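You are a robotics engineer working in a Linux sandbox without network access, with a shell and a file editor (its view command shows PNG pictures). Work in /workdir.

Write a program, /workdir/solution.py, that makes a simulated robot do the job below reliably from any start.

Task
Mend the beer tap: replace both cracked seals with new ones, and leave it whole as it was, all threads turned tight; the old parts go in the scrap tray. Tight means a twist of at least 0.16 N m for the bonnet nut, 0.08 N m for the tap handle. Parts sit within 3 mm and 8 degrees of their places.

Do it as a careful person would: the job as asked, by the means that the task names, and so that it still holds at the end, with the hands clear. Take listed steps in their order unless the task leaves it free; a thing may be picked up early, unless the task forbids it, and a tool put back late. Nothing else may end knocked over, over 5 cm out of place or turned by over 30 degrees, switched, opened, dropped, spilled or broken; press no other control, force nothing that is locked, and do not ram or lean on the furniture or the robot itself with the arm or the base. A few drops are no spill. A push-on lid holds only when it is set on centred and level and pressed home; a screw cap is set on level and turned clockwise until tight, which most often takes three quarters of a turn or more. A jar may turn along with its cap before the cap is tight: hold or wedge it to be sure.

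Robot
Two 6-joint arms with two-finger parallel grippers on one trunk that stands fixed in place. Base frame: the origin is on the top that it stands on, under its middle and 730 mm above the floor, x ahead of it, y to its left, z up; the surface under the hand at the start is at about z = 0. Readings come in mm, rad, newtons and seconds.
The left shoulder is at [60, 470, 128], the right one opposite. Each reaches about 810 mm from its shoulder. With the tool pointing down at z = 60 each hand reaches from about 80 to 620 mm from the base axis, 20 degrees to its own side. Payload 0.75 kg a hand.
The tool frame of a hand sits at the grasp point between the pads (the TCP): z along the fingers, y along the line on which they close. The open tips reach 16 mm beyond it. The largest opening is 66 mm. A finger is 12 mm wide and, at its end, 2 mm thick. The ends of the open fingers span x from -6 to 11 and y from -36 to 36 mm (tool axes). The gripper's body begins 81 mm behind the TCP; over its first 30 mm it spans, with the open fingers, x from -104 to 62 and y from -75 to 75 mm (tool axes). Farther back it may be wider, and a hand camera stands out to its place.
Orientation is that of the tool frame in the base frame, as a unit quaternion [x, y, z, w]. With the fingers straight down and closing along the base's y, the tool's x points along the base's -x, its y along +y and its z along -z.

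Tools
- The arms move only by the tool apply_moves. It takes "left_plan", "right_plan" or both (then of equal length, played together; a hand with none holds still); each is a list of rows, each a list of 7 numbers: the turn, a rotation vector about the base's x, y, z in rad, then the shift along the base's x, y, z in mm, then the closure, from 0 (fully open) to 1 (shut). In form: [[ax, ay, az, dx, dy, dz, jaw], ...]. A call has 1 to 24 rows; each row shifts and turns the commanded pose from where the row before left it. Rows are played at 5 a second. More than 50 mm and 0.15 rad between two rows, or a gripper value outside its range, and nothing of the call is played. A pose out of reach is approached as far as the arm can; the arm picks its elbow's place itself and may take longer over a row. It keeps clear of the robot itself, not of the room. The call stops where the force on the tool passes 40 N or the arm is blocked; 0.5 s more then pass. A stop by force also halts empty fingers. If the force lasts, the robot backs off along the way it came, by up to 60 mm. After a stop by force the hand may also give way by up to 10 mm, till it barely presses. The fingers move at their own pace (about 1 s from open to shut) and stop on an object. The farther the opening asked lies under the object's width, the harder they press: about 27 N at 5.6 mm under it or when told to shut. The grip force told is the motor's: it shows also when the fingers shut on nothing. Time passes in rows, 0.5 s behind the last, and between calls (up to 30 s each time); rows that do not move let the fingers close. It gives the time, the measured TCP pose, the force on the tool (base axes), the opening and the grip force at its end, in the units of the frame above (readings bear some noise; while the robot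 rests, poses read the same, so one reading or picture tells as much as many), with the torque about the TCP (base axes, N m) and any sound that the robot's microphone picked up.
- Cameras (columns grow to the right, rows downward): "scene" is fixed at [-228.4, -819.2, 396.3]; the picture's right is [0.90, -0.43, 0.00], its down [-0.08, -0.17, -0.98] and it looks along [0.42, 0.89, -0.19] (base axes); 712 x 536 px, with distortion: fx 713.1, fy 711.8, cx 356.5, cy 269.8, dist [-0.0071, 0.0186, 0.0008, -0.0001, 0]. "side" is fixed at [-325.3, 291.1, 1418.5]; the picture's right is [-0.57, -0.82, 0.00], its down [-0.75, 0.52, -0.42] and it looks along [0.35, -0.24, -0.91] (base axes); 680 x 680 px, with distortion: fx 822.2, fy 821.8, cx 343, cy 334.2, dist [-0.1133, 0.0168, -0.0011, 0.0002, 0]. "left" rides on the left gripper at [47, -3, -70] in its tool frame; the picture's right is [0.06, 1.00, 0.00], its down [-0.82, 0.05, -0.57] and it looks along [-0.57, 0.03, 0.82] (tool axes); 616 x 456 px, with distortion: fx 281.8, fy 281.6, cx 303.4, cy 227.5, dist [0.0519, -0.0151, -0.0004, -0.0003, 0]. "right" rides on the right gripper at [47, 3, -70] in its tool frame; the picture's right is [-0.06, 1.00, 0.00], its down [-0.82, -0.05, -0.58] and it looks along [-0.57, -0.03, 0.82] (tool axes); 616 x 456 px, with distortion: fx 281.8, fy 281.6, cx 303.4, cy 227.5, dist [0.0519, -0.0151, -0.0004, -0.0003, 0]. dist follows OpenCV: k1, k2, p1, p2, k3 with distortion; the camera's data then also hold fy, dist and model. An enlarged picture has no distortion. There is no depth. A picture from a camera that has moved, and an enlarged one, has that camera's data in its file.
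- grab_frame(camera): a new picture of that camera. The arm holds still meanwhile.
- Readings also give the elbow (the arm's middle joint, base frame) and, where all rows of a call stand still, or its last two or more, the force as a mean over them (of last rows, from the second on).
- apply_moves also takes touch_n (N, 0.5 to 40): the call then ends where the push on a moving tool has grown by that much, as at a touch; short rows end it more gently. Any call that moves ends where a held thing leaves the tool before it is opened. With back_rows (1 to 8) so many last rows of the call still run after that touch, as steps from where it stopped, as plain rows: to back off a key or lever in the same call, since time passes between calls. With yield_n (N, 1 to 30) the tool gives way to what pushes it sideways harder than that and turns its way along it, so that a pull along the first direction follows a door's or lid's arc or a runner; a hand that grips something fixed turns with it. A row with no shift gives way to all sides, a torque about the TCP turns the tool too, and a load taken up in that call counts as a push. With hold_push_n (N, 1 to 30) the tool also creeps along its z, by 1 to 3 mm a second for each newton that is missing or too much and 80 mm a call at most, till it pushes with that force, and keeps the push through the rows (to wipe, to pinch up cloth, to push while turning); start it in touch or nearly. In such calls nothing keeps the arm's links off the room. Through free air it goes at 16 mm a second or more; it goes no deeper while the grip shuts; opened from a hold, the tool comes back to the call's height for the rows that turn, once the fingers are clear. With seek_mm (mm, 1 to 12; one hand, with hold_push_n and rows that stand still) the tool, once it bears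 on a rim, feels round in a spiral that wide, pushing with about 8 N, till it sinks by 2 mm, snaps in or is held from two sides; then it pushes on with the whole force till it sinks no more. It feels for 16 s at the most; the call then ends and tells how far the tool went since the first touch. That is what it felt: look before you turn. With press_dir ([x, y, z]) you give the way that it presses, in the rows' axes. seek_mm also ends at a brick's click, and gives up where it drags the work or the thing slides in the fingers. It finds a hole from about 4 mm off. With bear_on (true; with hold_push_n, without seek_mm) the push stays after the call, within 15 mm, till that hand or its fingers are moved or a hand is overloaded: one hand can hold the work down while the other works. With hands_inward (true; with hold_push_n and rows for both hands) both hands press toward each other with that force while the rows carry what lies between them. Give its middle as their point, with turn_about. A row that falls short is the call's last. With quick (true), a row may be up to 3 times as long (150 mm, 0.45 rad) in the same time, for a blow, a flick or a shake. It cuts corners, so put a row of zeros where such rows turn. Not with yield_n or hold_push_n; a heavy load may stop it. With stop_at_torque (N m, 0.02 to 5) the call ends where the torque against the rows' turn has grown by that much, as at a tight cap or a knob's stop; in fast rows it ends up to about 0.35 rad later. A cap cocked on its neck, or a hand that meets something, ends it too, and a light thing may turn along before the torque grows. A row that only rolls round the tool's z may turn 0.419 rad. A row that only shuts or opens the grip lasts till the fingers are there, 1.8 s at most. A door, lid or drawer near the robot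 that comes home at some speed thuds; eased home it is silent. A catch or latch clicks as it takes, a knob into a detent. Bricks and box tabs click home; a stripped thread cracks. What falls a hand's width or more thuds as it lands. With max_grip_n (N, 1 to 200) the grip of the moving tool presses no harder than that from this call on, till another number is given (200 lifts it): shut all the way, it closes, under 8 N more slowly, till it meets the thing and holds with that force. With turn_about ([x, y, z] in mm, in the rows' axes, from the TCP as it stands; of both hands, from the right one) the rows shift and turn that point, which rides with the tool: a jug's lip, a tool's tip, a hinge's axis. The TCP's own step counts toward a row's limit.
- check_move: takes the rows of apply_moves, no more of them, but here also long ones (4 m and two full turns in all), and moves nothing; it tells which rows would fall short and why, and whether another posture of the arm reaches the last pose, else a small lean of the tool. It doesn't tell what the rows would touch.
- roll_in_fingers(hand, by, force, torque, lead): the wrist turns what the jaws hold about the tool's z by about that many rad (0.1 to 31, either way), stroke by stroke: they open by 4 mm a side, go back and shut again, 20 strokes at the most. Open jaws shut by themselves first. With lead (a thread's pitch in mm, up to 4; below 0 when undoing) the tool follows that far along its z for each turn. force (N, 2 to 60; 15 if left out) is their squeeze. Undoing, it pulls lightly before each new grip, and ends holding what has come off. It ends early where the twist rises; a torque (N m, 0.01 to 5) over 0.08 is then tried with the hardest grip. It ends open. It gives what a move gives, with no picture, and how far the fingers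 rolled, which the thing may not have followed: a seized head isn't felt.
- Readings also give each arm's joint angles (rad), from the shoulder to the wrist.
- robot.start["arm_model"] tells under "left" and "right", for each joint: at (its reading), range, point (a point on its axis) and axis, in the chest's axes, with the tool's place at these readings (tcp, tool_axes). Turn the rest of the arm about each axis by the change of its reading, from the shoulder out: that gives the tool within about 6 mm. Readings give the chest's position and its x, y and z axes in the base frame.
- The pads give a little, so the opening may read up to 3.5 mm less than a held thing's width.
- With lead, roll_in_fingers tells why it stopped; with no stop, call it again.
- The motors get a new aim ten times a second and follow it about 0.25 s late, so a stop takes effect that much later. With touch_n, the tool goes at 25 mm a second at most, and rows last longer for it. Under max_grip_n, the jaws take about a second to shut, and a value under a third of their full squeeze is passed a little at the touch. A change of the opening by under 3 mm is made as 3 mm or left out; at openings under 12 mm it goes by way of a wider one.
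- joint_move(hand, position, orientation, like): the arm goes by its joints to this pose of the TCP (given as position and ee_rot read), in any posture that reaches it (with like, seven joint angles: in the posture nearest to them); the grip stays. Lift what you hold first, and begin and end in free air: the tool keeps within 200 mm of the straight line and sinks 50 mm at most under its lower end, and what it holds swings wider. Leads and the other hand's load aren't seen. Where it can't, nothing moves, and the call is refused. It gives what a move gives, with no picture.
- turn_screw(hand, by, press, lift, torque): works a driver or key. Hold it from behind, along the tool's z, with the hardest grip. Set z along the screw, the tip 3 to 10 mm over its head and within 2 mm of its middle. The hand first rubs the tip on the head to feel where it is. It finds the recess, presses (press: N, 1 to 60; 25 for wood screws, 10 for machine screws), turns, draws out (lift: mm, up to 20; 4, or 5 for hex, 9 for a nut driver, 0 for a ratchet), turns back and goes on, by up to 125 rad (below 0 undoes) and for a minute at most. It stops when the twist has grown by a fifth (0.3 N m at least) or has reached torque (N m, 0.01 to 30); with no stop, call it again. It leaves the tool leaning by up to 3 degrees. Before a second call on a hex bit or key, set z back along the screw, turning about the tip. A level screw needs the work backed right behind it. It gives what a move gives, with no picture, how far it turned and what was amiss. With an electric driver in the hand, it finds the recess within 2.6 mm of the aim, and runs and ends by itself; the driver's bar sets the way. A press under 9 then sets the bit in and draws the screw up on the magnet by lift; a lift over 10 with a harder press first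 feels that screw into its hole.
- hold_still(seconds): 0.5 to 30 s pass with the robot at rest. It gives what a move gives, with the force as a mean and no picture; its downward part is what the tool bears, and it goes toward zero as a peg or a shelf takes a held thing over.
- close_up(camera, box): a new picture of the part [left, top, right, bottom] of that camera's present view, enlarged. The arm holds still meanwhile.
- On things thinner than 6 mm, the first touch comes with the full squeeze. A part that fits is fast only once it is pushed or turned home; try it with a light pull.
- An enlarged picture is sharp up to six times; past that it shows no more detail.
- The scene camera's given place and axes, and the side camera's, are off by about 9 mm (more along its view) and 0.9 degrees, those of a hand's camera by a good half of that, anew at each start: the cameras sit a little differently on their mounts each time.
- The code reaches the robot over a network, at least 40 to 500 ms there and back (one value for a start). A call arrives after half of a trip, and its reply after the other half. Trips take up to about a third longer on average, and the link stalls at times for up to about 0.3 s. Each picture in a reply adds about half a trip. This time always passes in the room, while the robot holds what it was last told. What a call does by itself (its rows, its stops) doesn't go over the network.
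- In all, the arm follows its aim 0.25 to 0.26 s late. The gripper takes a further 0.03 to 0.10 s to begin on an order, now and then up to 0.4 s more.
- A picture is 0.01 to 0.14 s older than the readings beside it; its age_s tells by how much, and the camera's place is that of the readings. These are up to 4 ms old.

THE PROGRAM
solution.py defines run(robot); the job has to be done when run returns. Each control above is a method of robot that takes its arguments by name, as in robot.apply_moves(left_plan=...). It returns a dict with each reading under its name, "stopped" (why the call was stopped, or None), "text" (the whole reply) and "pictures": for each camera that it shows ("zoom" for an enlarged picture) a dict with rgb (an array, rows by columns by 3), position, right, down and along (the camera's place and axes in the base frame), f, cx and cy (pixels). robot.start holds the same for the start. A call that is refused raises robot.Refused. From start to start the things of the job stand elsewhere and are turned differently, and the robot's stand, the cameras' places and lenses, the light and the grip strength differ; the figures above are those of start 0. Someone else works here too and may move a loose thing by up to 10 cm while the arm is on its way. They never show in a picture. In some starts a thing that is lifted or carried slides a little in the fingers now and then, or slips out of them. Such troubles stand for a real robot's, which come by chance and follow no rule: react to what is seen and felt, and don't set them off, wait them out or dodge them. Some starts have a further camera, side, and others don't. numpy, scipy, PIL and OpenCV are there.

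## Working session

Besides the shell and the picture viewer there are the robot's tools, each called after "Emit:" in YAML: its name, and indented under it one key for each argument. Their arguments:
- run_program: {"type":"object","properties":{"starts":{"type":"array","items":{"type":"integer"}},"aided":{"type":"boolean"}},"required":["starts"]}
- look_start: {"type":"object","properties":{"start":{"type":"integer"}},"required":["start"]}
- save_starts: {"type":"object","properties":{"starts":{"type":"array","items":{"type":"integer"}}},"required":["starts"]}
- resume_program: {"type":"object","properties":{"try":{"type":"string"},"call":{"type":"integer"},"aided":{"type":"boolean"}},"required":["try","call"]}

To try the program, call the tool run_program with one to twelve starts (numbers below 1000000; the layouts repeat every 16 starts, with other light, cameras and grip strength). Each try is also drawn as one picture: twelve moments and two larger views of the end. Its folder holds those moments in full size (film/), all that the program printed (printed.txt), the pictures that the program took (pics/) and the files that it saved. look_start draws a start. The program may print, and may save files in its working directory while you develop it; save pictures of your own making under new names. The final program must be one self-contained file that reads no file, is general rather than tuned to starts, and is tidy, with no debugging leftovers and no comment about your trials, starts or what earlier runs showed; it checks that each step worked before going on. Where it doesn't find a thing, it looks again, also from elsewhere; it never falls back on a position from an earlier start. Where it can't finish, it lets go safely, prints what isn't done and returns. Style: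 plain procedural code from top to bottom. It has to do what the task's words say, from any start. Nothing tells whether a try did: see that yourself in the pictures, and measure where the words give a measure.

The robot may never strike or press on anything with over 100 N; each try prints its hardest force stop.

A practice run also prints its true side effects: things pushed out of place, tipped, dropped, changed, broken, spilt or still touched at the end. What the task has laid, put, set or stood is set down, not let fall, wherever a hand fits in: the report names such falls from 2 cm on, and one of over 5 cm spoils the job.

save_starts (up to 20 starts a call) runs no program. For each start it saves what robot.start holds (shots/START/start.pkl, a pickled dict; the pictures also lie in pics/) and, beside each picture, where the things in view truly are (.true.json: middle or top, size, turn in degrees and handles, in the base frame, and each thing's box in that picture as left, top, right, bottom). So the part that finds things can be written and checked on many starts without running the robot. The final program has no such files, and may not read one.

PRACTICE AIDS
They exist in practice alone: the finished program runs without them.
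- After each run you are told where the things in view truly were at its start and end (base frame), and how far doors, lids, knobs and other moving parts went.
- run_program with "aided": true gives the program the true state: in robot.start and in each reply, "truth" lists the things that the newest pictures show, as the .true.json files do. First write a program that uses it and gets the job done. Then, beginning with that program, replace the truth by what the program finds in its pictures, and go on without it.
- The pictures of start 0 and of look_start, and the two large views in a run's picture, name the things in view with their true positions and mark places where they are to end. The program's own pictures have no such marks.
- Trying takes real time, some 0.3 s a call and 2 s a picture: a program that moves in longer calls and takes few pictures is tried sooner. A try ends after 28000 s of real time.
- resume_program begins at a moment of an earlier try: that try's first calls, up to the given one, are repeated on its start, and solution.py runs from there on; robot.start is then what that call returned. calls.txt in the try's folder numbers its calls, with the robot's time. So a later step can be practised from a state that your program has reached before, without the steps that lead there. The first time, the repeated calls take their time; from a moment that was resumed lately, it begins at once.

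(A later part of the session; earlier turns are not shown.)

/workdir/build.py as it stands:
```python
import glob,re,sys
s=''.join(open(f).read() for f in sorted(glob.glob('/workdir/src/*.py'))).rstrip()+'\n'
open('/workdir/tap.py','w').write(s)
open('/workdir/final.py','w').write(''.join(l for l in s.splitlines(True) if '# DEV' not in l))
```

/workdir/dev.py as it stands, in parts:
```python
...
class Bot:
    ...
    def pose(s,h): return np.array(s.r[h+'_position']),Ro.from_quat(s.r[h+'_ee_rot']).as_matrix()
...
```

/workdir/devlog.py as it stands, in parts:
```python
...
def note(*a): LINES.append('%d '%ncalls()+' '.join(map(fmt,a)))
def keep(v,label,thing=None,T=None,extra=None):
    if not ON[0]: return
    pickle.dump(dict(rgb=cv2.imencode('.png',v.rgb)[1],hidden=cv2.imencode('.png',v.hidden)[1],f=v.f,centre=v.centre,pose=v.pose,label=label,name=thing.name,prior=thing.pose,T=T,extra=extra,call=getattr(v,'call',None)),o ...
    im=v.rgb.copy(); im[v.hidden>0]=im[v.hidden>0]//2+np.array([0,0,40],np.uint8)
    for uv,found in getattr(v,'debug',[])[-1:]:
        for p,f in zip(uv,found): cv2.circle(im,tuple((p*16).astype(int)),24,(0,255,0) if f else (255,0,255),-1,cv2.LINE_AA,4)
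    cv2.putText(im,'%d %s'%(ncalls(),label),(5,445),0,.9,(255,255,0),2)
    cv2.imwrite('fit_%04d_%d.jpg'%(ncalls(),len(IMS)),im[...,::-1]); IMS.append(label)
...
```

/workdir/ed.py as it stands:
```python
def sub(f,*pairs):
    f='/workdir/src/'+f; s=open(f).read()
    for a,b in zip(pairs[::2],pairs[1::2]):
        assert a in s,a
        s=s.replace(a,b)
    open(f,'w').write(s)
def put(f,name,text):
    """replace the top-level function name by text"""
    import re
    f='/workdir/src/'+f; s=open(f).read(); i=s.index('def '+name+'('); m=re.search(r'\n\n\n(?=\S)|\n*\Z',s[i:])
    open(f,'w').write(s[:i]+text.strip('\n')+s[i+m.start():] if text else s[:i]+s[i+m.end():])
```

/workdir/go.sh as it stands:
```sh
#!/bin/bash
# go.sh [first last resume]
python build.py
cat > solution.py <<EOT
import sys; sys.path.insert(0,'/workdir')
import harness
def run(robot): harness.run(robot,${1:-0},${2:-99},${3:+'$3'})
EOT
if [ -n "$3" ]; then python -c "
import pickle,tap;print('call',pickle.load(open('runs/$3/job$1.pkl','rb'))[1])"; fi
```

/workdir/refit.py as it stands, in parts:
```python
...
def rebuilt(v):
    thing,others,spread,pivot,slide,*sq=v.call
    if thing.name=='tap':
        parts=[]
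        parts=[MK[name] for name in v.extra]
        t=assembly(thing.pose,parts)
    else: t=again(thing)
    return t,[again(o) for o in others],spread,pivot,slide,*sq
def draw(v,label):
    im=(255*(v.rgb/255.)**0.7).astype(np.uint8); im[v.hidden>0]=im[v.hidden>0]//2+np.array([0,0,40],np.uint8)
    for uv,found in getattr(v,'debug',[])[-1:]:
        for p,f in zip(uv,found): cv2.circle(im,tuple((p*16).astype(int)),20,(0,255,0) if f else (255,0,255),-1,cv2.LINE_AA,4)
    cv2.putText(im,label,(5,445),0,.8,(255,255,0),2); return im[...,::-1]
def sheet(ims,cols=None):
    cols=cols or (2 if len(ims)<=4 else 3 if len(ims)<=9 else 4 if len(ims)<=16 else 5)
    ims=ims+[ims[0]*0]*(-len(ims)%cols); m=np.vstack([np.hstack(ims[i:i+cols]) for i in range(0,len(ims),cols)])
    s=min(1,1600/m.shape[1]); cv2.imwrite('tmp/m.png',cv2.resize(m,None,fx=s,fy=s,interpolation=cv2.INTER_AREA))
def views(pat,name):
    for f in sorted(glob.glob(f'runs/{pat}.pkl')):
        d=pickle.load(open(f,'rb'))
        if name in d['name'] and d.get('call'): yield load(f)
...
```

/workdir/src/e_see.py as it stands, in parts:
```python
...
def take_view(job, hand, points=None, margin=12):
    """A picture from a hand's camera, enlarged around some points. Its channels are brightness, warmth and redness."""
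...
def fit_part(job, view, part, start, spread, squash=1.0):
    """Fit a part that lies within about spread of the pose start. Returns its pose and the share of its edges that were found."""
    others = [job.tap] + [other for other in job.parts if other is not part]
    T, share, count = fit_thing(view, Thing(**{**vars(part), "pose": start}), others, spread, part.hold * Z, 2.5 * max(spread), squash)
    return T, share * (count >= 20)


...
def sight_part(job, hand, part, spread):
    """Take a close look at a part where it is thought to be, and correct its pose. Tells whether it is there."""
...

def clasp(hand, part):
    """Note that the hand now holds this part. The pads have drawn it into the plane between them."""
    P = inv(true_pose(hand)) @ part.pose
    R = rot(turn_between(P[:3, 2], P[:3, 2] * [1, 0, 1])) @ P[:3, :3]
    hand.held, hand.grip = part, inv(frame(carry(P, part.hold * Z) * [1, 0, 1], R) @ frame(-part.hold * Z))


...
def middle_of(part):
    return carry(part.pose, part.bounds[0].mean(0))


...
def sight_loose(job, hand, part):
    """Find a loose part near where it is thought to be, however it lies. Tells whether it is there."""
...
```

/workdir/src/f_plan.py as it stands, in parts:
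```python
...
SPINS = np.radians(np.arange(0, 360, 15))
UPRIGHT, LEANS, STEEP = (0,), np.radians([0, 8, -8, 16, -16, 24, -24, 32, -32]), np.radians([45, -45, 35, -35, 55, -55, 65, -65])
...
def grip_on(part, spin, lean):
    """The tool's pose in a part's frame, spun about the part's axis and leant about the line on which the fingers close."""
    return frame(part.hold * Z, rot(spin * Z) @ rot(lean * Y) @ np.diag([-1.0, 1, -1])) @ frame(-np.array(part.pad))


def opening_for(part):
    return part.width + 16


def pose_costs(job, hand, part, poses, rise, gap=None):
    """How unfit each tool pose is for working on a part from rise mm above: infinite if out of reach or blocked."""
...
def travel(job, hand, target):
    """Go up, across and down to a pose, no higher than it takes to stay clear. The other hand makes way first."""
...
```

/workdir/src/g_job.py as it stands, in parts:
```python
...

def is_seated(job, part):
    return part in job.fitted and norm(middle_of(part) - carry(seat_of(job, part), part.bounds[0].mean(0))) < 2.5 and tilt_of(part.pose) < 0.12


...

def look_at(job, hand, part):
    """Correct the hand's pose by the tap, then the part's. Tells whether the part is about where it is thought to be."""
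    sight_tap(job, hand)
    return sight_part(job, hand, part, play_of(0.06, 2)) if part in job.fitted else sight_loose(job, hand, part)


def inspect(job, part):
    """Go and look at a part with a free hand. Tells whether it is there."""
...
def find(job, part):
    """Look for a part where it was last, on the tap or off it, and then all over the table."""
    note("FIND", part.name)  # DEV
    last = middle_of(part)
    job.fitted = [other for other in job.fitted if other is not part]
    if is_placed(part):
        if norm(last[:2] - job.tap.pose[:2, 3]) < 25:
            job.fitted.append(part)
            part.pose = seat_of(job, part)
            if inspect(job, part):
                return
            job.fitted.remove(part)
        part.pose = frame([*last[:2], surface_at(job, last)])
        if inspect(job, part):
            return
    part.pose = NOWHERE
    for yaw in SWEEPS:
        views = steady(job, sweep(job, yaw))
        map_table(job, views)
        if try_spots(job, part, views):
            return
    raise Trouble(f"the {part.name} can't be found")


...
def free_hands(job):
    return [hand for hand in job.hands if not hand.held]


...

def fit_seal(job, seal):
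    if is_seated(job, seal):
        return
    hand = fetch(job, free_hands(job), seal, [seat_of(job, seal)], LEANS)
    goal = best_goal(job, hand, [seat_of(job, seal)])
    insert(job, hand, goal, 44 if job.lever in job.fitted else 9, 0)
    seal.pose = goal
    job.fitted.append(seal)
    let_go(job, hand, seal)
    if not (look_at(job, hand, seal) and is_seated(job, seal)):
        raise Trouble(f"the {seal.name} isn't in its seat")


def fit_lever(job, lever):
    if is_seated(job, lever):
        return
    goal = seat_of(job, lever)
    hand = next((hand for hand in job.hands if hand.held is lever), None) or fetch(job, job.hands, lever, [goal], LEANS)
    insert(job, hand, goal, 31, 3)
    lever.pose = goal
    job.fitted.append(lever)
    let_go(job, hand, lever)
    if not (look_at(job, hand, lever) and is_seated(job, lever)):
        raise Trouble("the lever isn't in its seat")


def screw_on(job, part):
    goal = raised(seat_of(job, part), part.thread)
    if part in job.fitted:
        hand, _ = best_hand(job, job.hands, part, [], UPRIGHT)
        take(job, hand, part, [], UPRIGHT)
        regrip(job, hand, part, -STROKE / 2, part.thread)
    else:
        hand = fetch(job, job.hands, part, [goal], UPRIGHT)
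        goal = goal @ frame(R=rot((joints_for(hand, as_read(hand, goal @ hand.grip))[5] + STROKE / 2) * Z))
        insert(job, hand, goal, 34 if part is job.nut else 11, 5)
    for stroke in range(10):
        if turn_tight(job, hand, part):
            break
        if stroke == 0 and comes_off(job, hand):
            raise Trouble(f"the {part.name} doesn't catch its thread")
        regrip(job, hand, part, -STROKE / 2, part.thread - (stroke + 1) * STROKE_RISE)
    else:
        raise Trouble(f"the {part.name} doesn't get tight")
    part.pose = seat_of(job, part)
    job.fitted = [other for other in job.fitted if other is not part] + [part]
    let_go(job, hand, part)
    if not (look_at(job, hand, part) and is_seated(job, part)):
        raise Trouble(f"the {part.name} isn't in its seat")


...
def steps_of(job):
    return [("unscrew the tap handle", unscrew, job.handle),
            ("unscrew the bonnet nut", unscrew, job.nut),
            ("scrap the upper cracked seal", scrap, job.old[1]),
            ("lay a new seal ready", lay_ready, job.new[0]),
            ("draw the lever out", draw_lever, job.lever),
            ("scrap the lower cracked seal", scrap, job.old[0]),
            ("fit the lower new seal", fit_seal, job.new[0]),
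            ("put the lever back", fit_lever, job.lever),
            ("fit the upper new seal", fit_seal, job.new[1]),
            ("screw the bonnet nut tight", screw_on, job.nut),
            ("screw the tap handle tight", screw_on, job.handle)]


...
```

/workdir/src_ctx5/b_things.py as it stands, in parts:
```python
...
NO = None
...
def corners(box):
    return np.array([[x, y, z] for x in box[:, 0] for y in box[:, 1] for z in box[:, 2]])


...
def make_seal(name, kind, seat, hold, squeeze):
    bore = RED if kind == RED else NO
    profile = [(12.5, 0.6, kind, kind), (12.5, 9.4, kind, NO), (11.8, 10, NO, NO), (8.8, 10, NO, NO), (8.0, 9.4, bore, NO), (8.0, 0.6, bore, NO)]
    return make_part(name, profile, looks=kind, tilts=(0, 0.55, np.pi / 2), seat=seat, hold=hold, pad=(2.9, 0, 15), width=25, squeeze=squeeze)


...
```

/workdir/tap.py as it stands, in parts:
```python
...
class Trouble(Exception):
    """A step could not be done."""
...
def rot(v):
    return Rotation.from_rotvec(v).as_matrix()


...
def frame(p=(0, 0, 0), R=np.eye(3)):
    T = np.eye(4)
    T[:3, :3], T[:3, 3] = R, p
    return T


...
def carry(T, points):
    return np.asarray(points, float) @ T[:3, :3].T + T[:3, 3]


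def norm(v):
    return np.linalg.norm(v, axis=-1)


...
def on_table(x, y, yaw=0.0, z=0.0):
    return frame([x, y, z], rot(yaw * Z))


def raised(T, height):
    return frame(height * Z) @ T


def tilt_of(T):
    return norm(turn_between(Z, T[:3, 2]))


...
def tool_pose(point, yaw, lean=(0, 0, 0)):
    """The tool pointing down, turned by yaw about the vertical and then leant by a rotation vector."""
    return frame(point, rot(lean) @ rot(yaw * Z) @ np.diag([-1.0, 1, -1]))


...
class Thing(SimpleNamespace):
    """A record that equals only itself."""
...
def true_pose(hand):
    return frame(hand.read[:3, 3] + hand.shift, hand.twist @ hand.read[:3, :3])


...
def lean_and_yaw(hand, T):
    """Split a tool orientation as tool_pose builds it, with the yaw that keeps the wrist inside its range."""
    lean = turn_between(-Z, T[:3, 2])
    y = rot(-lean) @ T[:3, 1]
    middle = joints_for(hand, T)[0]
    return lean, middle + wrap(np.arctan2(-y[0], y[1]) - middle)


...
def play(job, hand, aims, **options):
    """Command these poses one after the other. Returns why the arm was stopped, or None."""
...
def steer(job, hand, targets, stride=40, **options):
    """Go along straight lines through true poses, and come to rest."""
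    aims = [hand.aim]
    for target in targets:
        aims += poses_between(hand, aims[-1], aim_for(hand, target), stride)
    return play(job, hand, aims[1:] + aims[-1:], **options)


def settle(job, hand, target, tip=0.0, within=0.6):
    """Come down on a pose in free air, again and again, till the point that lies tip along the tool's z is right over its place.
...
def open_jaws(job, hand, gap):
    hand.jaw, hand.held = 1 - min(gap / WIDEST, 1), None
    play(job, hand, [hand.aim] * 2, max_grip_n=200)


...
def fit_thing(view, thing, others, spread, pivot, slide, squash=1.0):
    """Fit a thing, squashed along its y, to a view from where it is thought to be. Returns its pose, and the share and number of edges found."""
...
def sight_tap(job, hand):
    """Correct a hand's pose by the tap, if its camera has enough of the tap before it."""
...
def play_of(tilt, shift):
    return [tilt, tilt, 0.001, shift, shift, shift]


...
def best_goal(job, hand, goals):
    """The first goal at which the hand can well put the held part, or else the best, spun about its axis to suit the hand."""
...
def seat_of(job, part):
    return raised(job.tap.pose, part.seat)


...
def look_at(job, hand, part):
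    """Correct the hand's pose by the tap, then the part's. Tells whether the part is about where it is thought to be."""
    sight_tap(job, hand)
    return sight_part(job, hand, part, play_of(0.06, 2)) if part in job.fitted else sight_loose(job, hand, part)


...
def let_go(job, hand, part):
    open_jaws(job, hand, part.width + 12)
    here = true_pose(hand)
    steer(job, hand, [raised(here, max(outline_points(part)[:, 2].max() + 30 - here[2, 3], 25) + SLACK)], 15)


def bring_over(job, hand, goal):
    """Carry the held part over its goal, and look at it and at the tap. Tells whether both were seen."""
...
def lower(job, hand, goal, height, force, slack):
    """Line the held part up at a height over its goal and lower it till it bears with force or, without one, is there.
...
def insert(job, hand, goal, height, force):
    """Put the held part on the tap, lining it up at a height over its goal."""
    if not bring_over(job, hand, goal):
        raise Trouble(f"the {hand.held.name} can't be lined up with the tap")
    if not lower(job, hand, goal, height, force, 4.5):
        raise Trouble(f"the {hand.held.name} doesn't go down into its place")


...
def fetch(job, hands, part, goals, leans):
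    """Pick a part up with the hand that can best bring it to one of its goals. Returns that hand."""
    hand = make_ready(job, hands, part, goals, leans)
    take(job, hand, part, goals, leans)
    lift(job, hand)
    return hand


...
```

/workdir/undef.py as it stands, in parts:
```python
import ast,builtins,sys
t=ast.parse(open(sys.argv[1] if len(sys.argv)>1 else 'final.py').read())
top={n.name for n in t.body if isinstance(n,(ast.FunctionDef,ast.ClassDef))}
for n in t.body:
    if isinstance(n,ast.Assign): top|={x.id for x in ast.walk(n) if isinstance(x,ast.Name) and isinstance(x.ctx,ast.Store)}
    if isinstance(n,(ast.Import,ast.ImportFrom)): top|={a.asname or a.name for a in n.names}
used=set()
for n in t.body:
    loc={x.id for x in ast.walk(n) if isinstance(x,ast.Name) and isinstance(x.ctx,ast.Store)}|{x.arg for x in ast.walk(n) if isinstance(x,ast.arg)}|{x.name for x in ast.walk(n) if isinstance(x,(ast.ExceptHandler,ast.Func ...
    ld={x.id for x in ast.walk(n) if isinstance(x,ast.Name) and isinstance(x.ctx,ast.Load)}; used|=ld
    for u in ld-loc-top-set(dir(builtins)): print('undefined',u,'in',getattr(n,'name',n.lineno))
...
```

```bash
cd /workdir; cp src_ctx5/* src/; python tmp/e3.py; python build.py; python undef.py; grep -c SLACK src/*.py; grep -c "def is_screened" src/*.py; ./go.sh 7 8 051_start3; cat dev.py
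```

```text
unused top set()
src/a_geom.py:0
src/b_things.py:0
src/c_edges.py:0
src/d_arm.py:1
src/e_see.py:0
src/f_plan.py:1
src/g_job.py:2
src/a_geom.py:0
src/b_things.py:0
src/c_edges.py:0
src/d_arm.py:0
src/e_see.py:0
src/f_plan.py:1
src/g_job.py:0
call 281
"""Development helpers (not part of the final program)."""
import numpy as np, pickle, time
from scipy.spatial.transform import Rotation as Ro
np.set_printoptions(precision=2,suppress=True,linewidth=160)
def rot(v): return Ro.from_rotvec(v).as_matrix()
def vec(R): return Ro.from_matrix(R).as_rotvec()
def down(yaw): return rot([0,0,yaw])@np.diag([-1.,1,-1])
class Rec:
    """wraps robot, logs all calls into log.pkl"""
    def __init__(s,robot):
        s.robot=robot; s.start=robot.start; s.Refused=robot.Refused; s.log=[('start',{},robot.start)]
    def __getattr__(s,name):
        f=getattr(s.robot,name)
        def g(**k):
            r=f(**k); s.log.append((name,k,r)); return r
        return g
    def save(s):
        import cv2
        out=[]
        for n,k,r in s.log:
            r=dict(r); r['pictures']={c:{**p,'rgb':cv2.imencode('.png',p['rgb'])[1]} for c,p in r.get('pictures',{}).items()}
            out.append((n,k,r))
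        pickle.dump(out,open('log.pkl','wb'))
def load(d):
    import cv2
    L=pickle.load(open(d+'/log.pkl','rb'))
    for n,k,r in L:
        for c,p in r.get('pictures',{}).items(): p['rgb']=cv2.imdecode(p['rgb'],1)
    return L
class Bot:
    def __init__(s,robot):
        s.robot=robot; s.r=robot.start; s.jaw={'left':0.,'right':0.}; s.v=True
    def pose(s,h): return np.array(s.r[h+'_position']),Ro.from_quat(s.r[h+'_ee_rot']).as_matrix()
    def show(s,h,tag=''):
        r=s.r
        if s.v: print(tag,r['t'],r[h+'_position'],np.degrees(vec(s.pose(h)[1]@down(0).T)),'F',r[h+'_wrist_force'],r[h+'_moment'],'gap',r[h+'_finger_gap'],r[h+'_finger_force'],r['stopped'],r.get('sound',''))
    def rows(s,h,rows,**k):
        s.r=s.robot.apply_moves(**{h+'_plan':[[float(x) for x in q] for q in rows]},**k); return s.r
    def step(s,h,dp,w=(0,0,0),jaw=None,speed=35,rest=0,**k):
        if jaw is not None: s.jaw[h]=jaw
        n=max(1,int(np.ceil(max(np.linalg.norm(dp)/speed,np.linalg.norm(w)/0.14))))
        rows=[[*(np.array(w)/n),*(np.array(dp)/n),s.jaw[h]]]*n+[[0]*6+[s.jaw[h]]]*rest
        for i in range(0,len(rows),24):
            r=s.rows(h,rows[i:i+24],**k)
            if r['stopped']: break
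        s.show(h,'step'); return r
    def go(s,h,p,R,jaw=None,**k):
        q,Q=s.pose(h); return s.step(h,np.array(p)-q,vec(R@Q.T),jaw,**k)
    def zoom(s,cam,box): return s.robot.close_up(camera=cam,box=[int(round(b)) for b in box])['pictures']['zoom']
    def grab(s,cam): return s.robot.grab_frame(camera=cam)['pictures'][cam]
def proj(c,p):
    d=np.array(p,float)-c['position']; z=d@c['along']
    return np.stack([c['cx']+c['f']*(d@c['right'])/z, c['cy']+c['f']*(d@c['down'])/z],-1)
def truth(robot,names=('tap handle','tap lever','bonnet nut','cracked seal')):
    for n,k,r in robot.log[::-1]:
        if 'truth' in r:
            print('   ',[(t['name'],t['centre'],t['yaw'],t['tilt']) for t in r['truth'] if any(x in t['name'] for x in names) and 'centre' in t]); return
def txt(r): print('   TXT',[l for l in r['text'].split('\n') if not l.startswith(('t:','left_','chest','right_','right joints','left joints'))])
# ---- kinematics (j: waist, shoulder, elbow, roll, pitch, roll) all with right-arm sign convention
L1=np.hypot(300,60); A1=np.arctan2(60,300); L2=300.; L3=199.7
def ik(h,p,R):
    w=np.array(p)-L3*R[:,2]-[60,470 if h=='left' else -470,128]
    q1=np.arctan2(w[1],w[0]); r=np.hypot(w[0],w[1]); d=np.hypot(r,w[2])
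    e=np.arccos(np.clip((d*d-L1*L1-L2*L2)/(2*L1*L2),-1,1))
    q2=np.arctan2(r,w[2])-np.arctan2(L2*np.sin(e),L1+L2*np.cos(e))
    F=rot([0,0,q1])@rot([0,q2+e,0]); M=F.T@R
    q5=np.arccos(M[2,2]); q4=np.arctan2(M[1,2],M[0,2]); q6=np.arctan2(M[2,1],-M[2,0])
    return np.array([q1,q2,e,q4,q5,q6])
def fk(h,q):
    F=rot([0,0,q[0]])@rot([0,q[1],0]); G=F@rot([0,q[2],0]); R=G@rot([0,0,q[3]])@rot([0,q[4],0])@rot([0,0,q[5]])
    return np.array([60,470 if h=='left' else -470,128])+L1*F[:,2]+L2*G[:,2]+L3*R[:,2],R
class Bot2(Bot):
    """tracks the commanded pose"""
    def __init__(s,robot,cmd=None):
        super().__init__(robot); s.cmd={h:s.pose(h) for h in ('left','right')}
        if cmd: s.cmd.update(cmd)
    def rows(s,h,rows,**k):
        for i in range(0,len(rows),24):
            r=super().rows(h,rows[i:i+24],**k); p,R=s.cmd[h]
            for q in rows[i:i+24]: p=p+q[3:6]; R=rot(q[:3])@R
            s.cmd[h]=s.pose(h) if r['stopped'] else (p,R)
            if r['stopped']: break
        return r
    def to(s,h,p,R,jaw=None,**k):
        q,Q=s.cmd[h]; return s.step(h,np.array(p)-q,vec(R@Q.T),jaw,**k)
    def roll(s,h,a,jaw,dz=0):
        ax=-s.cmd[h][1][:,2]; n=int(np.ceil(abs(a)/0.4))
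        return [[*(ax*a/n),0,0,dz/n,jaw]]*n
    def dump(s): pickle.dump((s.cmd,s.jaw),open('cmd.pkl','wb'))
    def restore(s,d): s.cmd,s.jaw=pickle.load(open(f'/workdir/runs/{d}/cmd.pkl','rb'))
def stay(jaw,n=1): return [[0]*6+[jaw]]*n
def cmd_at(B,d,prev,ncalls):
    """commanded pose after the first ncalls of run d (resumed from run prev)"""
    B.restore(prev)
    for n,k,r in load('/workdir/runs/'+d)[1:1+ncalls]:
        if n!='apply_moves': continue
        for h in ('left','right'):
            if h+'_plan' in k:
                p,R=B.cmd[h]
                for q in k[h+'_plan']: p=p+q[3:6]; R=rot(q[:3])@R; B.jaw[h]=q[6]
                B.cmd[h]=(np.array(r[h+'_position']),Ro.from_quat(r[h+'_ee_rot']).as_matrix()) if r['stopped'] else (p,R)
```

```bash
cd /workdir; cat > solution.py <<'E'
import sys; sys.path.insert(0,'/workdir')
import harness, numpy as np
import tap as t
def ring(job):
    r=job.robot.log[-1][2]
    return [(list(map(int,x['centre'])),int(x['tilt'])) for x in r.get('truth',[]) if x['name']=='new seal' and x['centre'][2]>50]
def extra(job):
    seal=job.new[0]
    for off in [(-1.5,0),(3,0),(0.8,2.2),(-1,-2)]:
        hand=t.fetch(job,[job.hands[1]],seal,[t.seat_of(job,seal)],t.LEANS)
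        goal=t.frame([*off,0])@t.best_goal(job,hand,[t.seat_of(job,seal)])
        t.bring_over(job,hand,goal)
        t.lower(job,hand,goal,9,0,4.5)
        s=f'{off} gap {hand.gap} {ring(job)} |'
        aim=hand.aim; p0=hand.read[:3,3]
        for rad in (2,3.5):
            t.play(job,hand,[t.frame([rad*np.cos(a),rad*np.sin(a),0])@aim for a in np.arange(22)*0.6]+[aim,aim])
            s+=f' r{rad} {ring(job)} {(hand.read[:3,3]-p0).round(1)}'
        seal.pose=t.seat_of(job,seal); job.fitted.append(seal)
        t.let_go(job,hand,seal); print(s,'open',ring(job))
        t.look_at(job,hand,seal)
def run(robot): harness.run(robot,7,7,'051_start3',extra)
E
```

```text
(no output)
```

Emit:
resume_program:
  try: "051_start3"
  call: 281
  aided: true

```text
start 3: the program ran to its end; ended at 704 s after 82 calls; force stops 0; side effects: tap lever is still touched; picture: runs/052_start3/film.png
truly, at the start (base frame, mm): new seal middle [317.0, 185.0, 5.0], turned 43.0 degrees; tap lever middle [175.0, 0.0, 109.0], turned -90.0 degrees; new seal middle [81.0, 6.0, 5.0], turned -64.0 degrees; bonnet nut middle [175.0, 0.0, 103.0], turned -90.0 degrees; tap handle middle [175.0, 0.0, 175.0], turned -90.0 degrees; tap scrap top [175.0, -274.0, 4.0], turned -107.0 degrees; leaflet middle [469.0, 99.0, 133.0], turned -90.0 degrees; spares block middle [215.0, 199.0, 8.0], turned -106.0 degrees; scrap tray middle [175.0, -274.0, 13.0], turned -107.0 degrees
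truly, at the end (base frame, mm): new seal middle [178.0, 0.0, 96.0], turned 111.0 degrees; new seal middle [81.0, 6.0, 5.0], turned -64.0 degrees; bonnet nut middle [264.0, -119.0, 20.0], turned -122.0 degrees; tap handle middle [176.0, -118.0, 35.0], turned -175.0 degrees; cracked seal middle [186.0, -257.0, 9.0], turned -81.0 degrees; tap scrap top [175.0, -274.0, 4.0], turned -107.0 degrees; spares block middle [215.0, 199.0, 8.0], turned -106.0 degrees; scrap tray middle [175.0, -274.0, 13.0], turned -107.0 degrees; leaflet middle [469.0, 99.0, 133.0], turned -90.0 degrees
(-1.5, 0) gap 21.4 [([173, 0, 96], 11)] | r2 [([173, 0, 95], 12)] [ 0.3  0.  -2. ] r3.5 [([173, 0, 95], 12)] [ 0.1 -0.2 -2.3] open [([173, 0, 95], 12)]
(3, 0) gap 19.9 [([178, 0, 97], 7)] | r2 [([178, 0, 96], 10)] [-0.1  0.  -1.6] r3.5 [([178, 0, 96], 10)] [-0.2  0.  -1.6] open [([178, 0, 96], 14)]
363 [] Trouble("the lower new seal isn't where it was")
```

```bash
cd /workdir; cat > solution.py <<'E'
import sys; sys.path.insert(0,'/workdir')
import harness, numpy as np
import tap as t
def ring(job):
    r=job.robot.log[-1][2]
    return [(list(map(int,x['centre'])),int(x['tilt'])) for x in r.get('truth',[]) if x['name']=='new seal' and x['centre'][2]>50]
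def extra(job):
    seal=job.new[0]; hand=job.hands[1]
    for off in [(-1.5,0),(3,0),(0.8,2.2),(-1,-2),(3,2)]:
        hand=t.fetch(job,[job.hands[1]],seal,[t.seat_of(job,seal)],t.LEANS)
        goal0=t.best_goal(job,hand,[t.seat_of(job,seal)]); goal=t.frame([*off,0])@goal0
        t.bring_over(job,hand,goal)
        t.lower(job,hand,goal,9,0,4.5)
        yaw=t.lean_and_yaw(hand,t.true_pose(hand))[1]
        s=f'{off} yaw {np.degrees(yaw):.0f} gap {hand.gap} {ring(job)} |'
        seal.pose=t.seat_of(job,seal); job.fitted.append(seal)
        t.let_go(job,hand,seal); s+=f' open {ring(job)}'
        t.look_at(job,hand,seal); seal.pose=t.seat_of(job,seal)
        for k in (1,0):
            T=t.tool_pose([0,0,0],yaw+k*np.pi/2); T=t.frame(seal.pose[:3,3]+5*t.Z)@T@t.frame([-2.9,0,-15])
            t.open_jaws(job,hand,41); t.steer(job,hand,[t.raised(T,35)]); t.sight_tap(job,hand); t.settle(job,hand,T,15,1)
            t.open_jaws(job,hand,24); s+=f' shut{k} {hand.gap} {ring(job)}'
            t.open_jaws(job,hand,37); s+=f' {ring(job)}'
            t.let_go(job,hand,seal); t.look_at(job,hand,seal); seal.pose=t.seat_of(job,seal)
            if ring(job)[0][1]<3: break
        print(s)
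def run(robot): harness.run(robot,7,7,'051_start3',extra)
E
```

```text
(no output)
```

Emit:
resume_program:
  try: "051_start3"
  call: 281
  aided: true

```text
start 3: the program ran to its end; ended at 1087 s after 323 calls; force stops 0; side effects: tap lever is still touched; picture: runs/053_start3/film.png
truly, at the start (base frame, mm): new seal middle [317.0, 185.0, 5.0], turned 43.0 degrees; tap lever middle [175.0, 0.0, 109.0], turned -90.0 degrees; new seal middle [81.0, 6.0, 5.0], turned -64.0 degrees; bonnet nut middle [175.0, 0.0, 103.0], turned -90.0 degrees; tap handle middle [175.0, 0.0, 175.0], turned -90.0 degrees; tap scrap top [175.0, -274.0, 4.0], turned -107.0 degrees; leaflet middle [469.0, 99.0, 133.0], turned -90.0 degrees; spares block middle [215.0, 199.0, 8.0], turned -106.0 degrees; scrap tray middle [175.0, -274.0, 13.0], turned -107.0 degrees
truly, at the end (base frame, mm): new seal middle [175.0, 0.0, 93.0], turned 112.0 degrees; tap lever middle [231.0, 353.0, 173.0], turned -90.0 degrees; new seal middle [81.0, 6.0, 5.0], turned -64.0 degrees; bonnet nut middle [264.0, -119.0, 20.0], turned -122.0 degrees; tap handle middle [176.0, -118.0, 35.0], turned -175.0 degrees; cracked seal middle [186.0, -257.0, 9.0], turned -81.0 degrees; tap scrap top [175.0, -274.0, 4.0], turned -107.0 degrees; spares block middle [215.0, 199.0, 8.0], turned -106.0 degrees; scrap tray middle [175.0, -274.0, 13.0], turned -107.0 degrees; leaflet middle [469.0, 99.0, 133.0], turned -90.0 degrees
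(-1.5, 0) yaw -1 gap 21.1 [([173, -1, 97], 4)] | open [([173, -1, 95], 12)] shut1 24.2 [([175, -1, 93], 0)] [([175, -1, 93], 0)]
(3, 0) yaw -1 gap 22.6 [([178, 0, 97], 1)] | open [([179, 1, 96], 14)] shut1 23.8 [([175, 0, 93], 0)] [([175, 0, 93], 0)]
(0.8, 2.2) yaw -1 gap 23.0 [([175, 3, 97], 0)] | open [([176, 4, 96], 15)] shut1 24.2 [([175, 4, 96], 15)] [([175, 4, 96], 14)] shut0 24.2 [([175, 0, 93], 0)] [([175, 0, 93], 0)]
(-1, -2) yaw -1 gap 23.0 [([174, -2, 97], 4)] | open [([174, -3, 95], 13)] shut1 24.2 [([174, -3, 95], 13)] [([174, -3, 95], 13)] shut0 24.2 [([175, 0, 93], 0)] [([175, 0, 93], 0)]
(3, 2) yaw -1 gap 23.0 [([178, 2, 97], 1)] | open [([179, 3, 96], 15)] shut1 24.2 [([175, 2, 95], 12)] [([175, 2, 95], 12)] shut0 24.2 [([175, 0, 93], 0)] [([175, 0, 93], 0)]
done 604
```

```bash
cd /workdir; cat refit.py; cat off.py; cat > tmp/seat.py <<'E'
import sys; sys.path.insert(0,'/workdir')
import pickle,glob,numpy as np,tap as t
from refit import *
np.set_printoptions(precision=1,suppress=True)
E
grep "part lower new" runs/053_start3/notes.txt | tr -s ' '
```

```text
"""refit.py 'glob of view files' name  -> refit with the present models, contact sheet"""
import sys,glob,pickle,cv2,numpy as np,tap
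from tap import *
np.set_printoptions(precision=2,suppress=True,linewidth=200)
def fresh():
    class R:
        start={'pictures':{h:{'f':1,'cx':1,'cy':1,'rgb':np.zeros((1,1,3))} for h in('left','right')}}
    tr,sw=tap.take_readings,tap.swing_to; tap.take_readings=tap.swing_to=lambda *a:None
    j=tap.begin(R); tap.take_readings,tap.swing_to=tr,sw
    return {t.name:t for t in j.parts+[j.tap,j.tray,j.block]}
MK=fresh()
def load(f):
    d=pickle.load(open(f,'rb')); rgb=cv2.imdecode(d['rgb'],1)
    r,g,b=cv2.split(cv2.GaussianBlur(rgb.astype(np.float32),(0,0),0.8))
    v=SimpleNamespace(**{**d,'rgb':rgb,'hidden':cv2.imdecode(d['hidden'],0),'file':f},channels=cv2.merge([(r+g+b)/280,2*(r-b)/(r+b+30),2*(r-g)/(r+g+30)]))
    return v
def again(t):
    return Thing(**{**vars(MK[t.name]),'pose':t.pose})
def rebuilt(v):
    thing,others,spread,pivot,slide,*sq=v.call
    if thing.name=='tap':
        parts=[]
        parts=[MK[name] for name in v.extra]
        t=assembly(thing.pose,parts)
    else: t=again(thing)
    return t,[again(o) for o in others],spread,pivot,slide,*sq
def draw(v,label):
    im=(255*(v.rgb/255.)**0.7).astype(np.uint8); im[v.hidden>0]=im[v.hidden>0]//2+np.array([0,0,40],np.uint8)
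    for uv,found in getattr(v,'debug',[])[-1:]:
        for p,f in zip(uv,found): cv2.circle(im,tuple((p*16).astype(int)),20,(0,255,0) if f else (255,0,255),-1,cv2.LINE_AA,4)
    cv2.putText(im,label,(5,445),0,.8,(255,255,0),2); return im[...,::-1]
def sheet(ims,cols=None):
    cols=cols or (2 if len(ims)<=4 else 3 if len(ims)<=9 else 4 if len(ims)<=16 else 5)
    ims=ims+[ims[0]*0]*(-len(ims)%cols); m=np.vstack([np.hstack(ims[i:i+cols]) for i in range(0,len(ims),cols)])
    s=min(1,1600/m.shape[1]); cv2.imwrite('tmp/m.png',cv2.resize(m,None,fx=s,fy=s,interpolation=cv2.INTER_AREA))
def views(pat,name):
    for f in sorted(glob.glob(f'runs/{pat}.pkl')):
        d=pickle.load(open(f,'rb'))
        if name in d['name'] and d.get('call'): yield load(f)
if __name__=='__main__':
    ims=[]; below=float(sys.argv[3]) if len(sys.argv)>3 else 2
    for v in views(sys.argv[1],sys.argv[2]):
        a=rebuilt(v); T,share,n=fit_thing(v,*a); D=inv(a[0].pose)@T
        tag=v.file.split('/')[1]+' '+v.file.split('_')[-2]
        if share<below:
            print(tag,v.label,'->',round(share,2),n,T[:3,3]-a[0].pose[:3,3],np.degrees(rotvec(D[:3,:3]))); ims.append(draw(v,'%s %.2f'%(tag,share)))
    sheet(ims[:20])
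import pickle,harness,tap,numpy as np
from tap import *
np.set_printoptions(precision=1,suppress=True,linewidth=200)
def getjob(run,i):
    job,_=pickle.load(open(f'runs/{run}/job{i}.pkl','rb')); harness.refresh(job); return job
def blockers(job,T,gap,skip=()):
    P=carry(T,gripper_points(gap)); o={'table':5*P[:,2].min()}
    for t in [job.tap,job.leaflet,job.tray,job.block,job.robot_body]+job.parts:
        if t not in skip:
            for k,b in enumerate(t.bounds): o[t.name+str(k)]=box_distance(b,carry(inv(t.pose),P)).min()
    return [(k,round(float(v),1)) for k,v in sorted(o.items(),key=lambda x:x[1])[:3]]
291 part lower new seal 0.92 [-0.2 0.4 0.0] [0.1 0.4 0.0]
325 part lower new seal 0.49 [-1.1 -0.4 0.7] [1.8 2.4 -0.0]
336 part lower new seal 0.59 [-0.3 -0.6 -0.2] [0.4 0.5 -0.0]
340 part lower new seal 0.67 [0.1 -0.8 -1.0] [-0.1 1.6 0.0]
345 part lower new seal 0.62 [0.1 0.1 0.1] [0.0 -0.1 -0.0]
382 part lower new seal 0.32 [3.3 0.4 1.6] [0.8 0.2 -0.0]
393 part lower new seal 0.65 [-0.2 0.3 -0.6] [-3.2 -0.2 0.0]
397 part lower new seal 0.71 [-0.1 0.3 -1.0] [-0.1 1.7 0.0]
402 part lower new seal 0.68 [0.1 -0.1 0.0] [-0.0 -0.1 0.0]
447 part lower new seal 0.28 [1.2 3.6 1.4] [-0.3 -0.6 0.0]
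457 part lower new seal 0.25 [0.0 3.1 1.8] [0.1 0.3 -0.0]
469 part lower new seal 0.71 [0.3 0.2 -0.9] [0.0 1.8 -0.0]
473 part lower new seal 0.69 [0.2 0.3 -1.1] [-0.1 1.7 0.0]
479 part lower new seal 0.71 [-0.1 -0.0 0.2] [0.0 0.0 -0.0]
511 part lower new seal 0.33 [-0.2 -2.7 0.5] [-0.6 0.8 0.0]
522 part lower new seal 0.40 [-1.1 -1.4 -0.1] [0.4 -0.4 0.0]
532 part lower new seal 0.73 [0.2 0.5 -1.0] [-0.0 1.7 0.0]
536 part lower new seal 0.71 [0.2 0.6 -1.1] [-0.1 1.8 0.0]
541 part lower new seal 0.70 [0.1 -0.0 0.1] [0.1 0.0 -0.0]
583 part lower new seal 0.31 [3.4 2.2 1.8] [-2.4 -1.2 0.0]
593 part lower new seal 0.37 [-0.1 1.9 1.4] [-0.4 0.4 0.0]
604 part lower new seal 0.69 [-0.0 -0.3 -1.0] [-0.0 1.7 0.0]
```

```bash
cd /workdir; cat > tmp/seat.py <<'E'
import sys; sys.path.insert(0,'/workdir')
from refit import *
np.set_printoptions(precision=1,suppress=True)
ims=[]
for pat in ['053_start3/view*','051_start[01369]/view*','047_start[06]/view*']:
  for v in views(pat,'lower new'):
    th,others,spread,pivot,slide,*sq=rebuilt(v)
    if not v.label.startswith('lower') or th.pose[2,3]<50: continue
    tp=others[0].pose; seat=raised(tp,88.5); res=[]
    for a in [None]+list(np.arange(8)*np.pi/4):
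        P=seat if a is None else seat@on_table(0,0,a)@frame([1.5,0,2.6],rot(0.23*Y))
        T,share,n=fit_thing(v,Thing(**{**vars(th),'pose':P}),others,play_of(0.02,1),4.5*Z,3)
        res.append((share,T,v.debug[-1]))
    b=int(np.argmax([r[0] for r in res])); v.debug=[res[b][2]]
    tag=v.file.split('/')[1][2:]+' '+v.file.split('_')[-2]
    print(tag,round(res[0][0],2),round(max(r[0] for r in res[1:]),2),b,res[b][1][:3,3]-seat[:3,3]); ims.append(draw(v,tag))
sheet(ims[:12])
E
python tmp/seat.py
```

```text
3_start3 0325 0.43 0.49 6 [-1.3  0.2  2.6]
3_start3 0336 0.58 0.41 0 [-0.2 -0.6 -0.2]
3_start3 0340 0.59 0.41 0 [ 0.1 -0.8 -0.9]
3_start3 0345 0.54 0.38 0 [ 0.2 -0.7 -0.9]
3_start3 0382 0.07 0.59 1 [2.6 0.5 2.5]
3_start3 0393 0.64 0.37 0 [-0.2  0.3 -0.4]
3_start3 0397 0.63 0.42 0 [-0.1  0.3 -0.9]
3_start3 0402 0.61 0.37 0 [-0.   0.2 -0.9]
3_start3 0447 0.2 0.6 3 [1.  2.9 1.8]
3_start3 0457 0.27 0.69 3 [0.  2.7 2.2]
3_start3 0469 0.63 0.44 0 [ 0.4  0.2 -0.7]
3_start3 0473 0.63 0.44 0 [ 0.2  0.3 -0.9]
3_start3 0479 0.62 0.38 0 [ 0.1  0.3 -0.8]
3_start3 0511 0.22 0.6 7 [-0.9 -1.8  1.9]
3_start3 0522 0.37 0.52 6 [-0.  -1.7  2. ]
3_start3 0532 0.6 0.38 0 [ 0.3  0.5 -0.9]
3_start3 0536 0.61 0.38 0 [ 0.2  0.6 -0.9]
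3_start3 0541 0.6 0.34 0 [ 0.3  0.5 -0.8]
3_start3 0583 0.24 0.48 2 [2.9 1.9 2.4]
3_start3 0593 0.34 0.79 3 [-0.1  1.3  2.1]
3_start3 0604 0.6 0.38 0 [-0.  -0.3 -0.9]
1_start0 0271 0.6 0.41 0 [ 0.   0.4 -1.1]
1_start1 0277 0.38 0.64 5 [-0.8  0.   1.7]
1_start3 0316 0.51 0.51 0 [-0.4  0.2 -0.2]
1_start6 0267 0.59 0.38 0 [ 0.  -0.  -1.1]
1_start9 0292 0.64 0.42 0 [-0.7  0.8 -0.4]
7_start0 0260 0.05 0.13 6 [ 0.  -0.9  2.9]
7_start0 0272 0.61 0.45 0 [-0.2  0.  -0.9]
7_start6 0272 0.06 0.13 4 [-0.8  0.4  2.7]
7_start6 0291 0.61 0.37 0 [-0.2 -0.1 -1.2]
```

View /workdir/tmp/m.png

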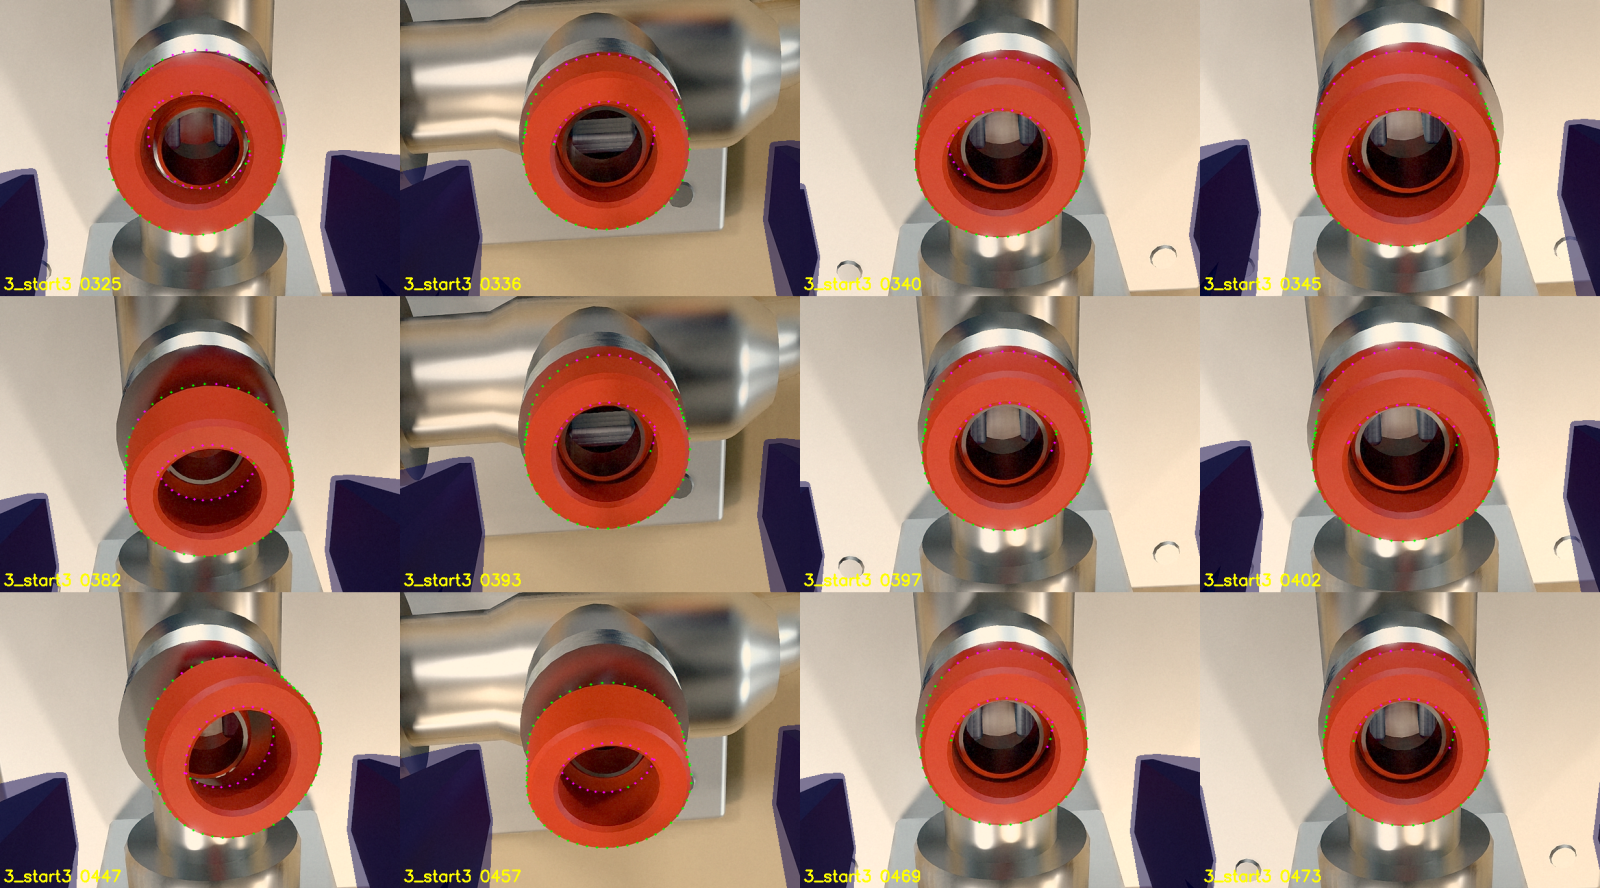

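```bash
cd /workdir; cat > tmp/e4.py <<'E'
from ed import sub,put
sub('b_things.py','profile = [(12.5, 0.6, kind, kind), (12.5, 9.4, kind, NO), (11.8, 10, NO, NO)','profile = [(12.4, 0.6, kind, kind), (12.4, 9.4, kind, NO), (11.8, 10, NO, NO)')
sub('e_see.py','def clasp(hand, part):','''def sight_on_neck(job, hand, seal):
    """Tell whether a seal is on the neck, and correct its pose: it lies flat round the spigot there, or is perched with one side on it."""
    seat = raised(job.tap.pose, seal.seat)
    view = take_view(job, hand, carry(seat, corners(seal.bounds[0])), 24)
    starts = [seat] + [seat @ on_table(0, 0, yaw) @ frame([1.5, 0, 2.6], rot(0.23 * Y)) for yaw in np.arange(8) * np.pi / 4]
    fits = [fit_part(job, view, seal, start, play_of(0.02, 1)) for start in starts]
    seal.pose, share = max(fits, key=lambda fit: fit[1] + 0.3 * tilt_of(fit[0]))
    fit_part(job, view, seal, seal.pose, play_of(0.01, 0.2)); keep(view, "neck %.2f" % share, seal, seal.pose)  # DEV
    note("   on neck", np.array([f[1] for f in fits]) * 100, seal.pose[:3, 3] - seat[:3, 3], np.degrees(tilt_of(seal.pose)))  # DEV
    return share > 0.35


def clasp(hand, part):''')
put('f_plan.py','look_at','''def look_at(job, hand, part):
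    """Correct the hand's pose by the tap, then the part's. Tells whether the part is about where it is thought to be."""
    sight_tap(job, hand)
    if part not in job.fitted:
        return sight_loose(job, hand, part)
    return sight_on_neck(job, hand, part) if part is job.new[0] else sight_part(job, hand, part, play_of(0.06, 2))
''')
put('g_job.py','insert','''def line_up(job, hand, goal):
    if not bring_over(job, hand, goal):
        raise Trouble(f"the {hand.held.name} can't be lined up with the tap")


def insert(job, hand, goal, height, force):
    """Bring the held part down on the tap from a height over its goal."""
    if not lower(job, hand, goal, height, force, 4.5):
        raise Trouble(f"the {hand.held.name} doesn't go down into its place")
''')
put('g_job.py','fit_seal','''def leave_in_seat(job, hand, part):
    """Let go of a part on the tap and look at it."""
    part.pose = seat_of(job, part)
    job.fitted = [other for other in job.fitted if other is not part] + [part]
    let_go(job, hand, part)
    if not look_at(job, hand, part):
        raise Trouble(f"the {part.name} isn't on the tap")


def put_seal_on(job, seal, height):
    hand = fetch(job, free_hands(job), seal, [seat_of(job, seal)], LEANS)
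    goal = best_goal(job, hand, [seat_of(job, seal)])
    line_up(job, hand, goal)
    insert(job, hand, goal, height, 0)
    leave_in_seat(job, hand, seal)


def centre_seal(job, hand, seal):
    """Close the fingers lightly round the neck's axis, crosswise to how they stand, so that a perched seal drops round the spigot."""
    poses = [seat_of(job, seal) @ grip_on(seal, spin, 0) for spin in SPINS]
    crosswise = np.array([abs(T[:3, 1] @ true_pose(hand)[:3, 1]) for T in poses])
    pose = poses[np.argmin(pose_costs(job, hand, seal, poses, 0) + 20 * crosswise)]
    note("CENTRE", np.degrees(lean_and_yaw(hand, pose)[1]))  # DEV
    open_jaws(job, hand, opening_for(seal))
    travel(job, hand, raised(pose, 20))
    settle(job, hand, raised(pose, 10), seal.pad[2], 2)
    sight_tap(job, hand)
    settle(job, hand, pose, seal.pad[2], 0.8)
    open_jaws(job, hand, seal.width - 1)
    leave_in_seat(job, hand, seal)


def fit_lower_seal(job, seal):
    if seal not in job.fitted:
        put_seal_on(job, seal, 9)
    for _ in range(4):
        centre_seal(job, free_hands(job)[-1], seal)
        if is_seated(job, seal):
            return
    raise Trouble(f"the {seal.name} doesn't drop into its seat")


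def fit_upper_seal(job, seal):
    if not is_seated(job, seal):
        put_seal_on(job, seal, 44)
    if not is_seated(job, seal):
        raise Trouble(f"the {seal.name} isn't in its seat")
''')
put('g_job.py','fit_lever','''def fit_lever(job, lever):
    goal, seal = seat_of(job, lever), job.new[0]
    if not is_seated(job, lever):
        hand = next((hand for hand in job.hands if hand.held is lever), None) or fetch(job, job.hands, lever, [goal], LEANS)
        line_up(job, hand, goal)
        if not sight_on_neck(job, hand, seal):
            find(job, seal)
            fit_lower_seal(job, seal)
            line_up(job, hand, goal)
        seal.pose = seat_of(job, seal)
        insert(job, hand, goal, 31, 3)
        leave_in_seat(job, hand, lever)
    if not is_seated(job, lever):
        raise Trouble("the lever isn't in its seat")
''')
sub('g_job.py','''        insert(job, hand, goal, 34 if''','''        line_up(job, hand, goal)
        insert(job, hand, goal, 34 if''',
'''    part.pose = seat_of(job, part)
    job.fitted = [other for other in job.fitted if other is not part] + [part]
    let_go(job, hand, part)
    if not (look_at(job, hand, part) and is_seated(job, part)):
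''','''    leave_in_seat(job, hand, part)
    if not is_seated(job, part):
''','lower new seal", fit_seal','lower new seal", fit_lower_seal','upper new seal", fit_seal','upper new seal", fit_upper_seal')
sub('f_plan.py','''def is_seated(job, part):
    return part in job.fitted and norm(middle_of(part) - carry(seat_of(job, part), part.bounds[0].mean(0))) < 2.5''','''def is_seated(job, part):
    return part in job.fitted and norm(middle_of(part) - carry(seat_of(job, part), part.bounds[0].mean(0))) < 3''')
E
python tmp/e4.py; ./go.sh; python undef.py
```

```text
unused top {'sight_on_neck'}
Traceback (most recent call last):
  File "/workdir/tmp/e4.py", line 16, in <module>
    put('f_plan.py','look_at','''def look_at(job, hand, part):
    ~~~^^^^^^^^^^^^^^^^^^^^^^^^^^^^^^^^^^^^^^^^^^^^^^^^^^^^^^^
        """Correct the hand's pose by the tap, then the part's. Tells whether the part is about where it is thought to be."""
        ^^^^^^^^^^^^^^^^^^^^^^^^^^^^^^^^^^^^^^^^^^^^^^^^^^^^^^^^^^^^^^^^^^^^^^^^^^^^^^^^^^^^^^^^^^^^^^^^^^^^^^^^^^^^^^^^^^^^^
    ...<3 lines>...
        return sight_on_neck(job, hand, part) if part is job.new[0] else sight_part(job, hand, part, play_of(0.06, 2))
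        ^^^^^^^^^^^^^^^^^^^^^^^^^^^^^^^^^^^^^^^^^^^^^^^^^^^^^^^^^^^^^^^^^^^^^^^^^^^^^^^^^^^^^^^^^^^^^^^^^^^^^^^^^^^^^^
    ''')
    ^^^^
  File "/workdir/ed.py", line 10, in put
    f='/workdir/src/'+f; s=open(f).read(); i=s.index('def '+name+'('); m=re.search(r'\n\n\n(?=\S)|\n*\Z',s[i:])
                                             ~~~~~~~^^^^^^^^^^^^^^^^^
ValueError: substring not found
```

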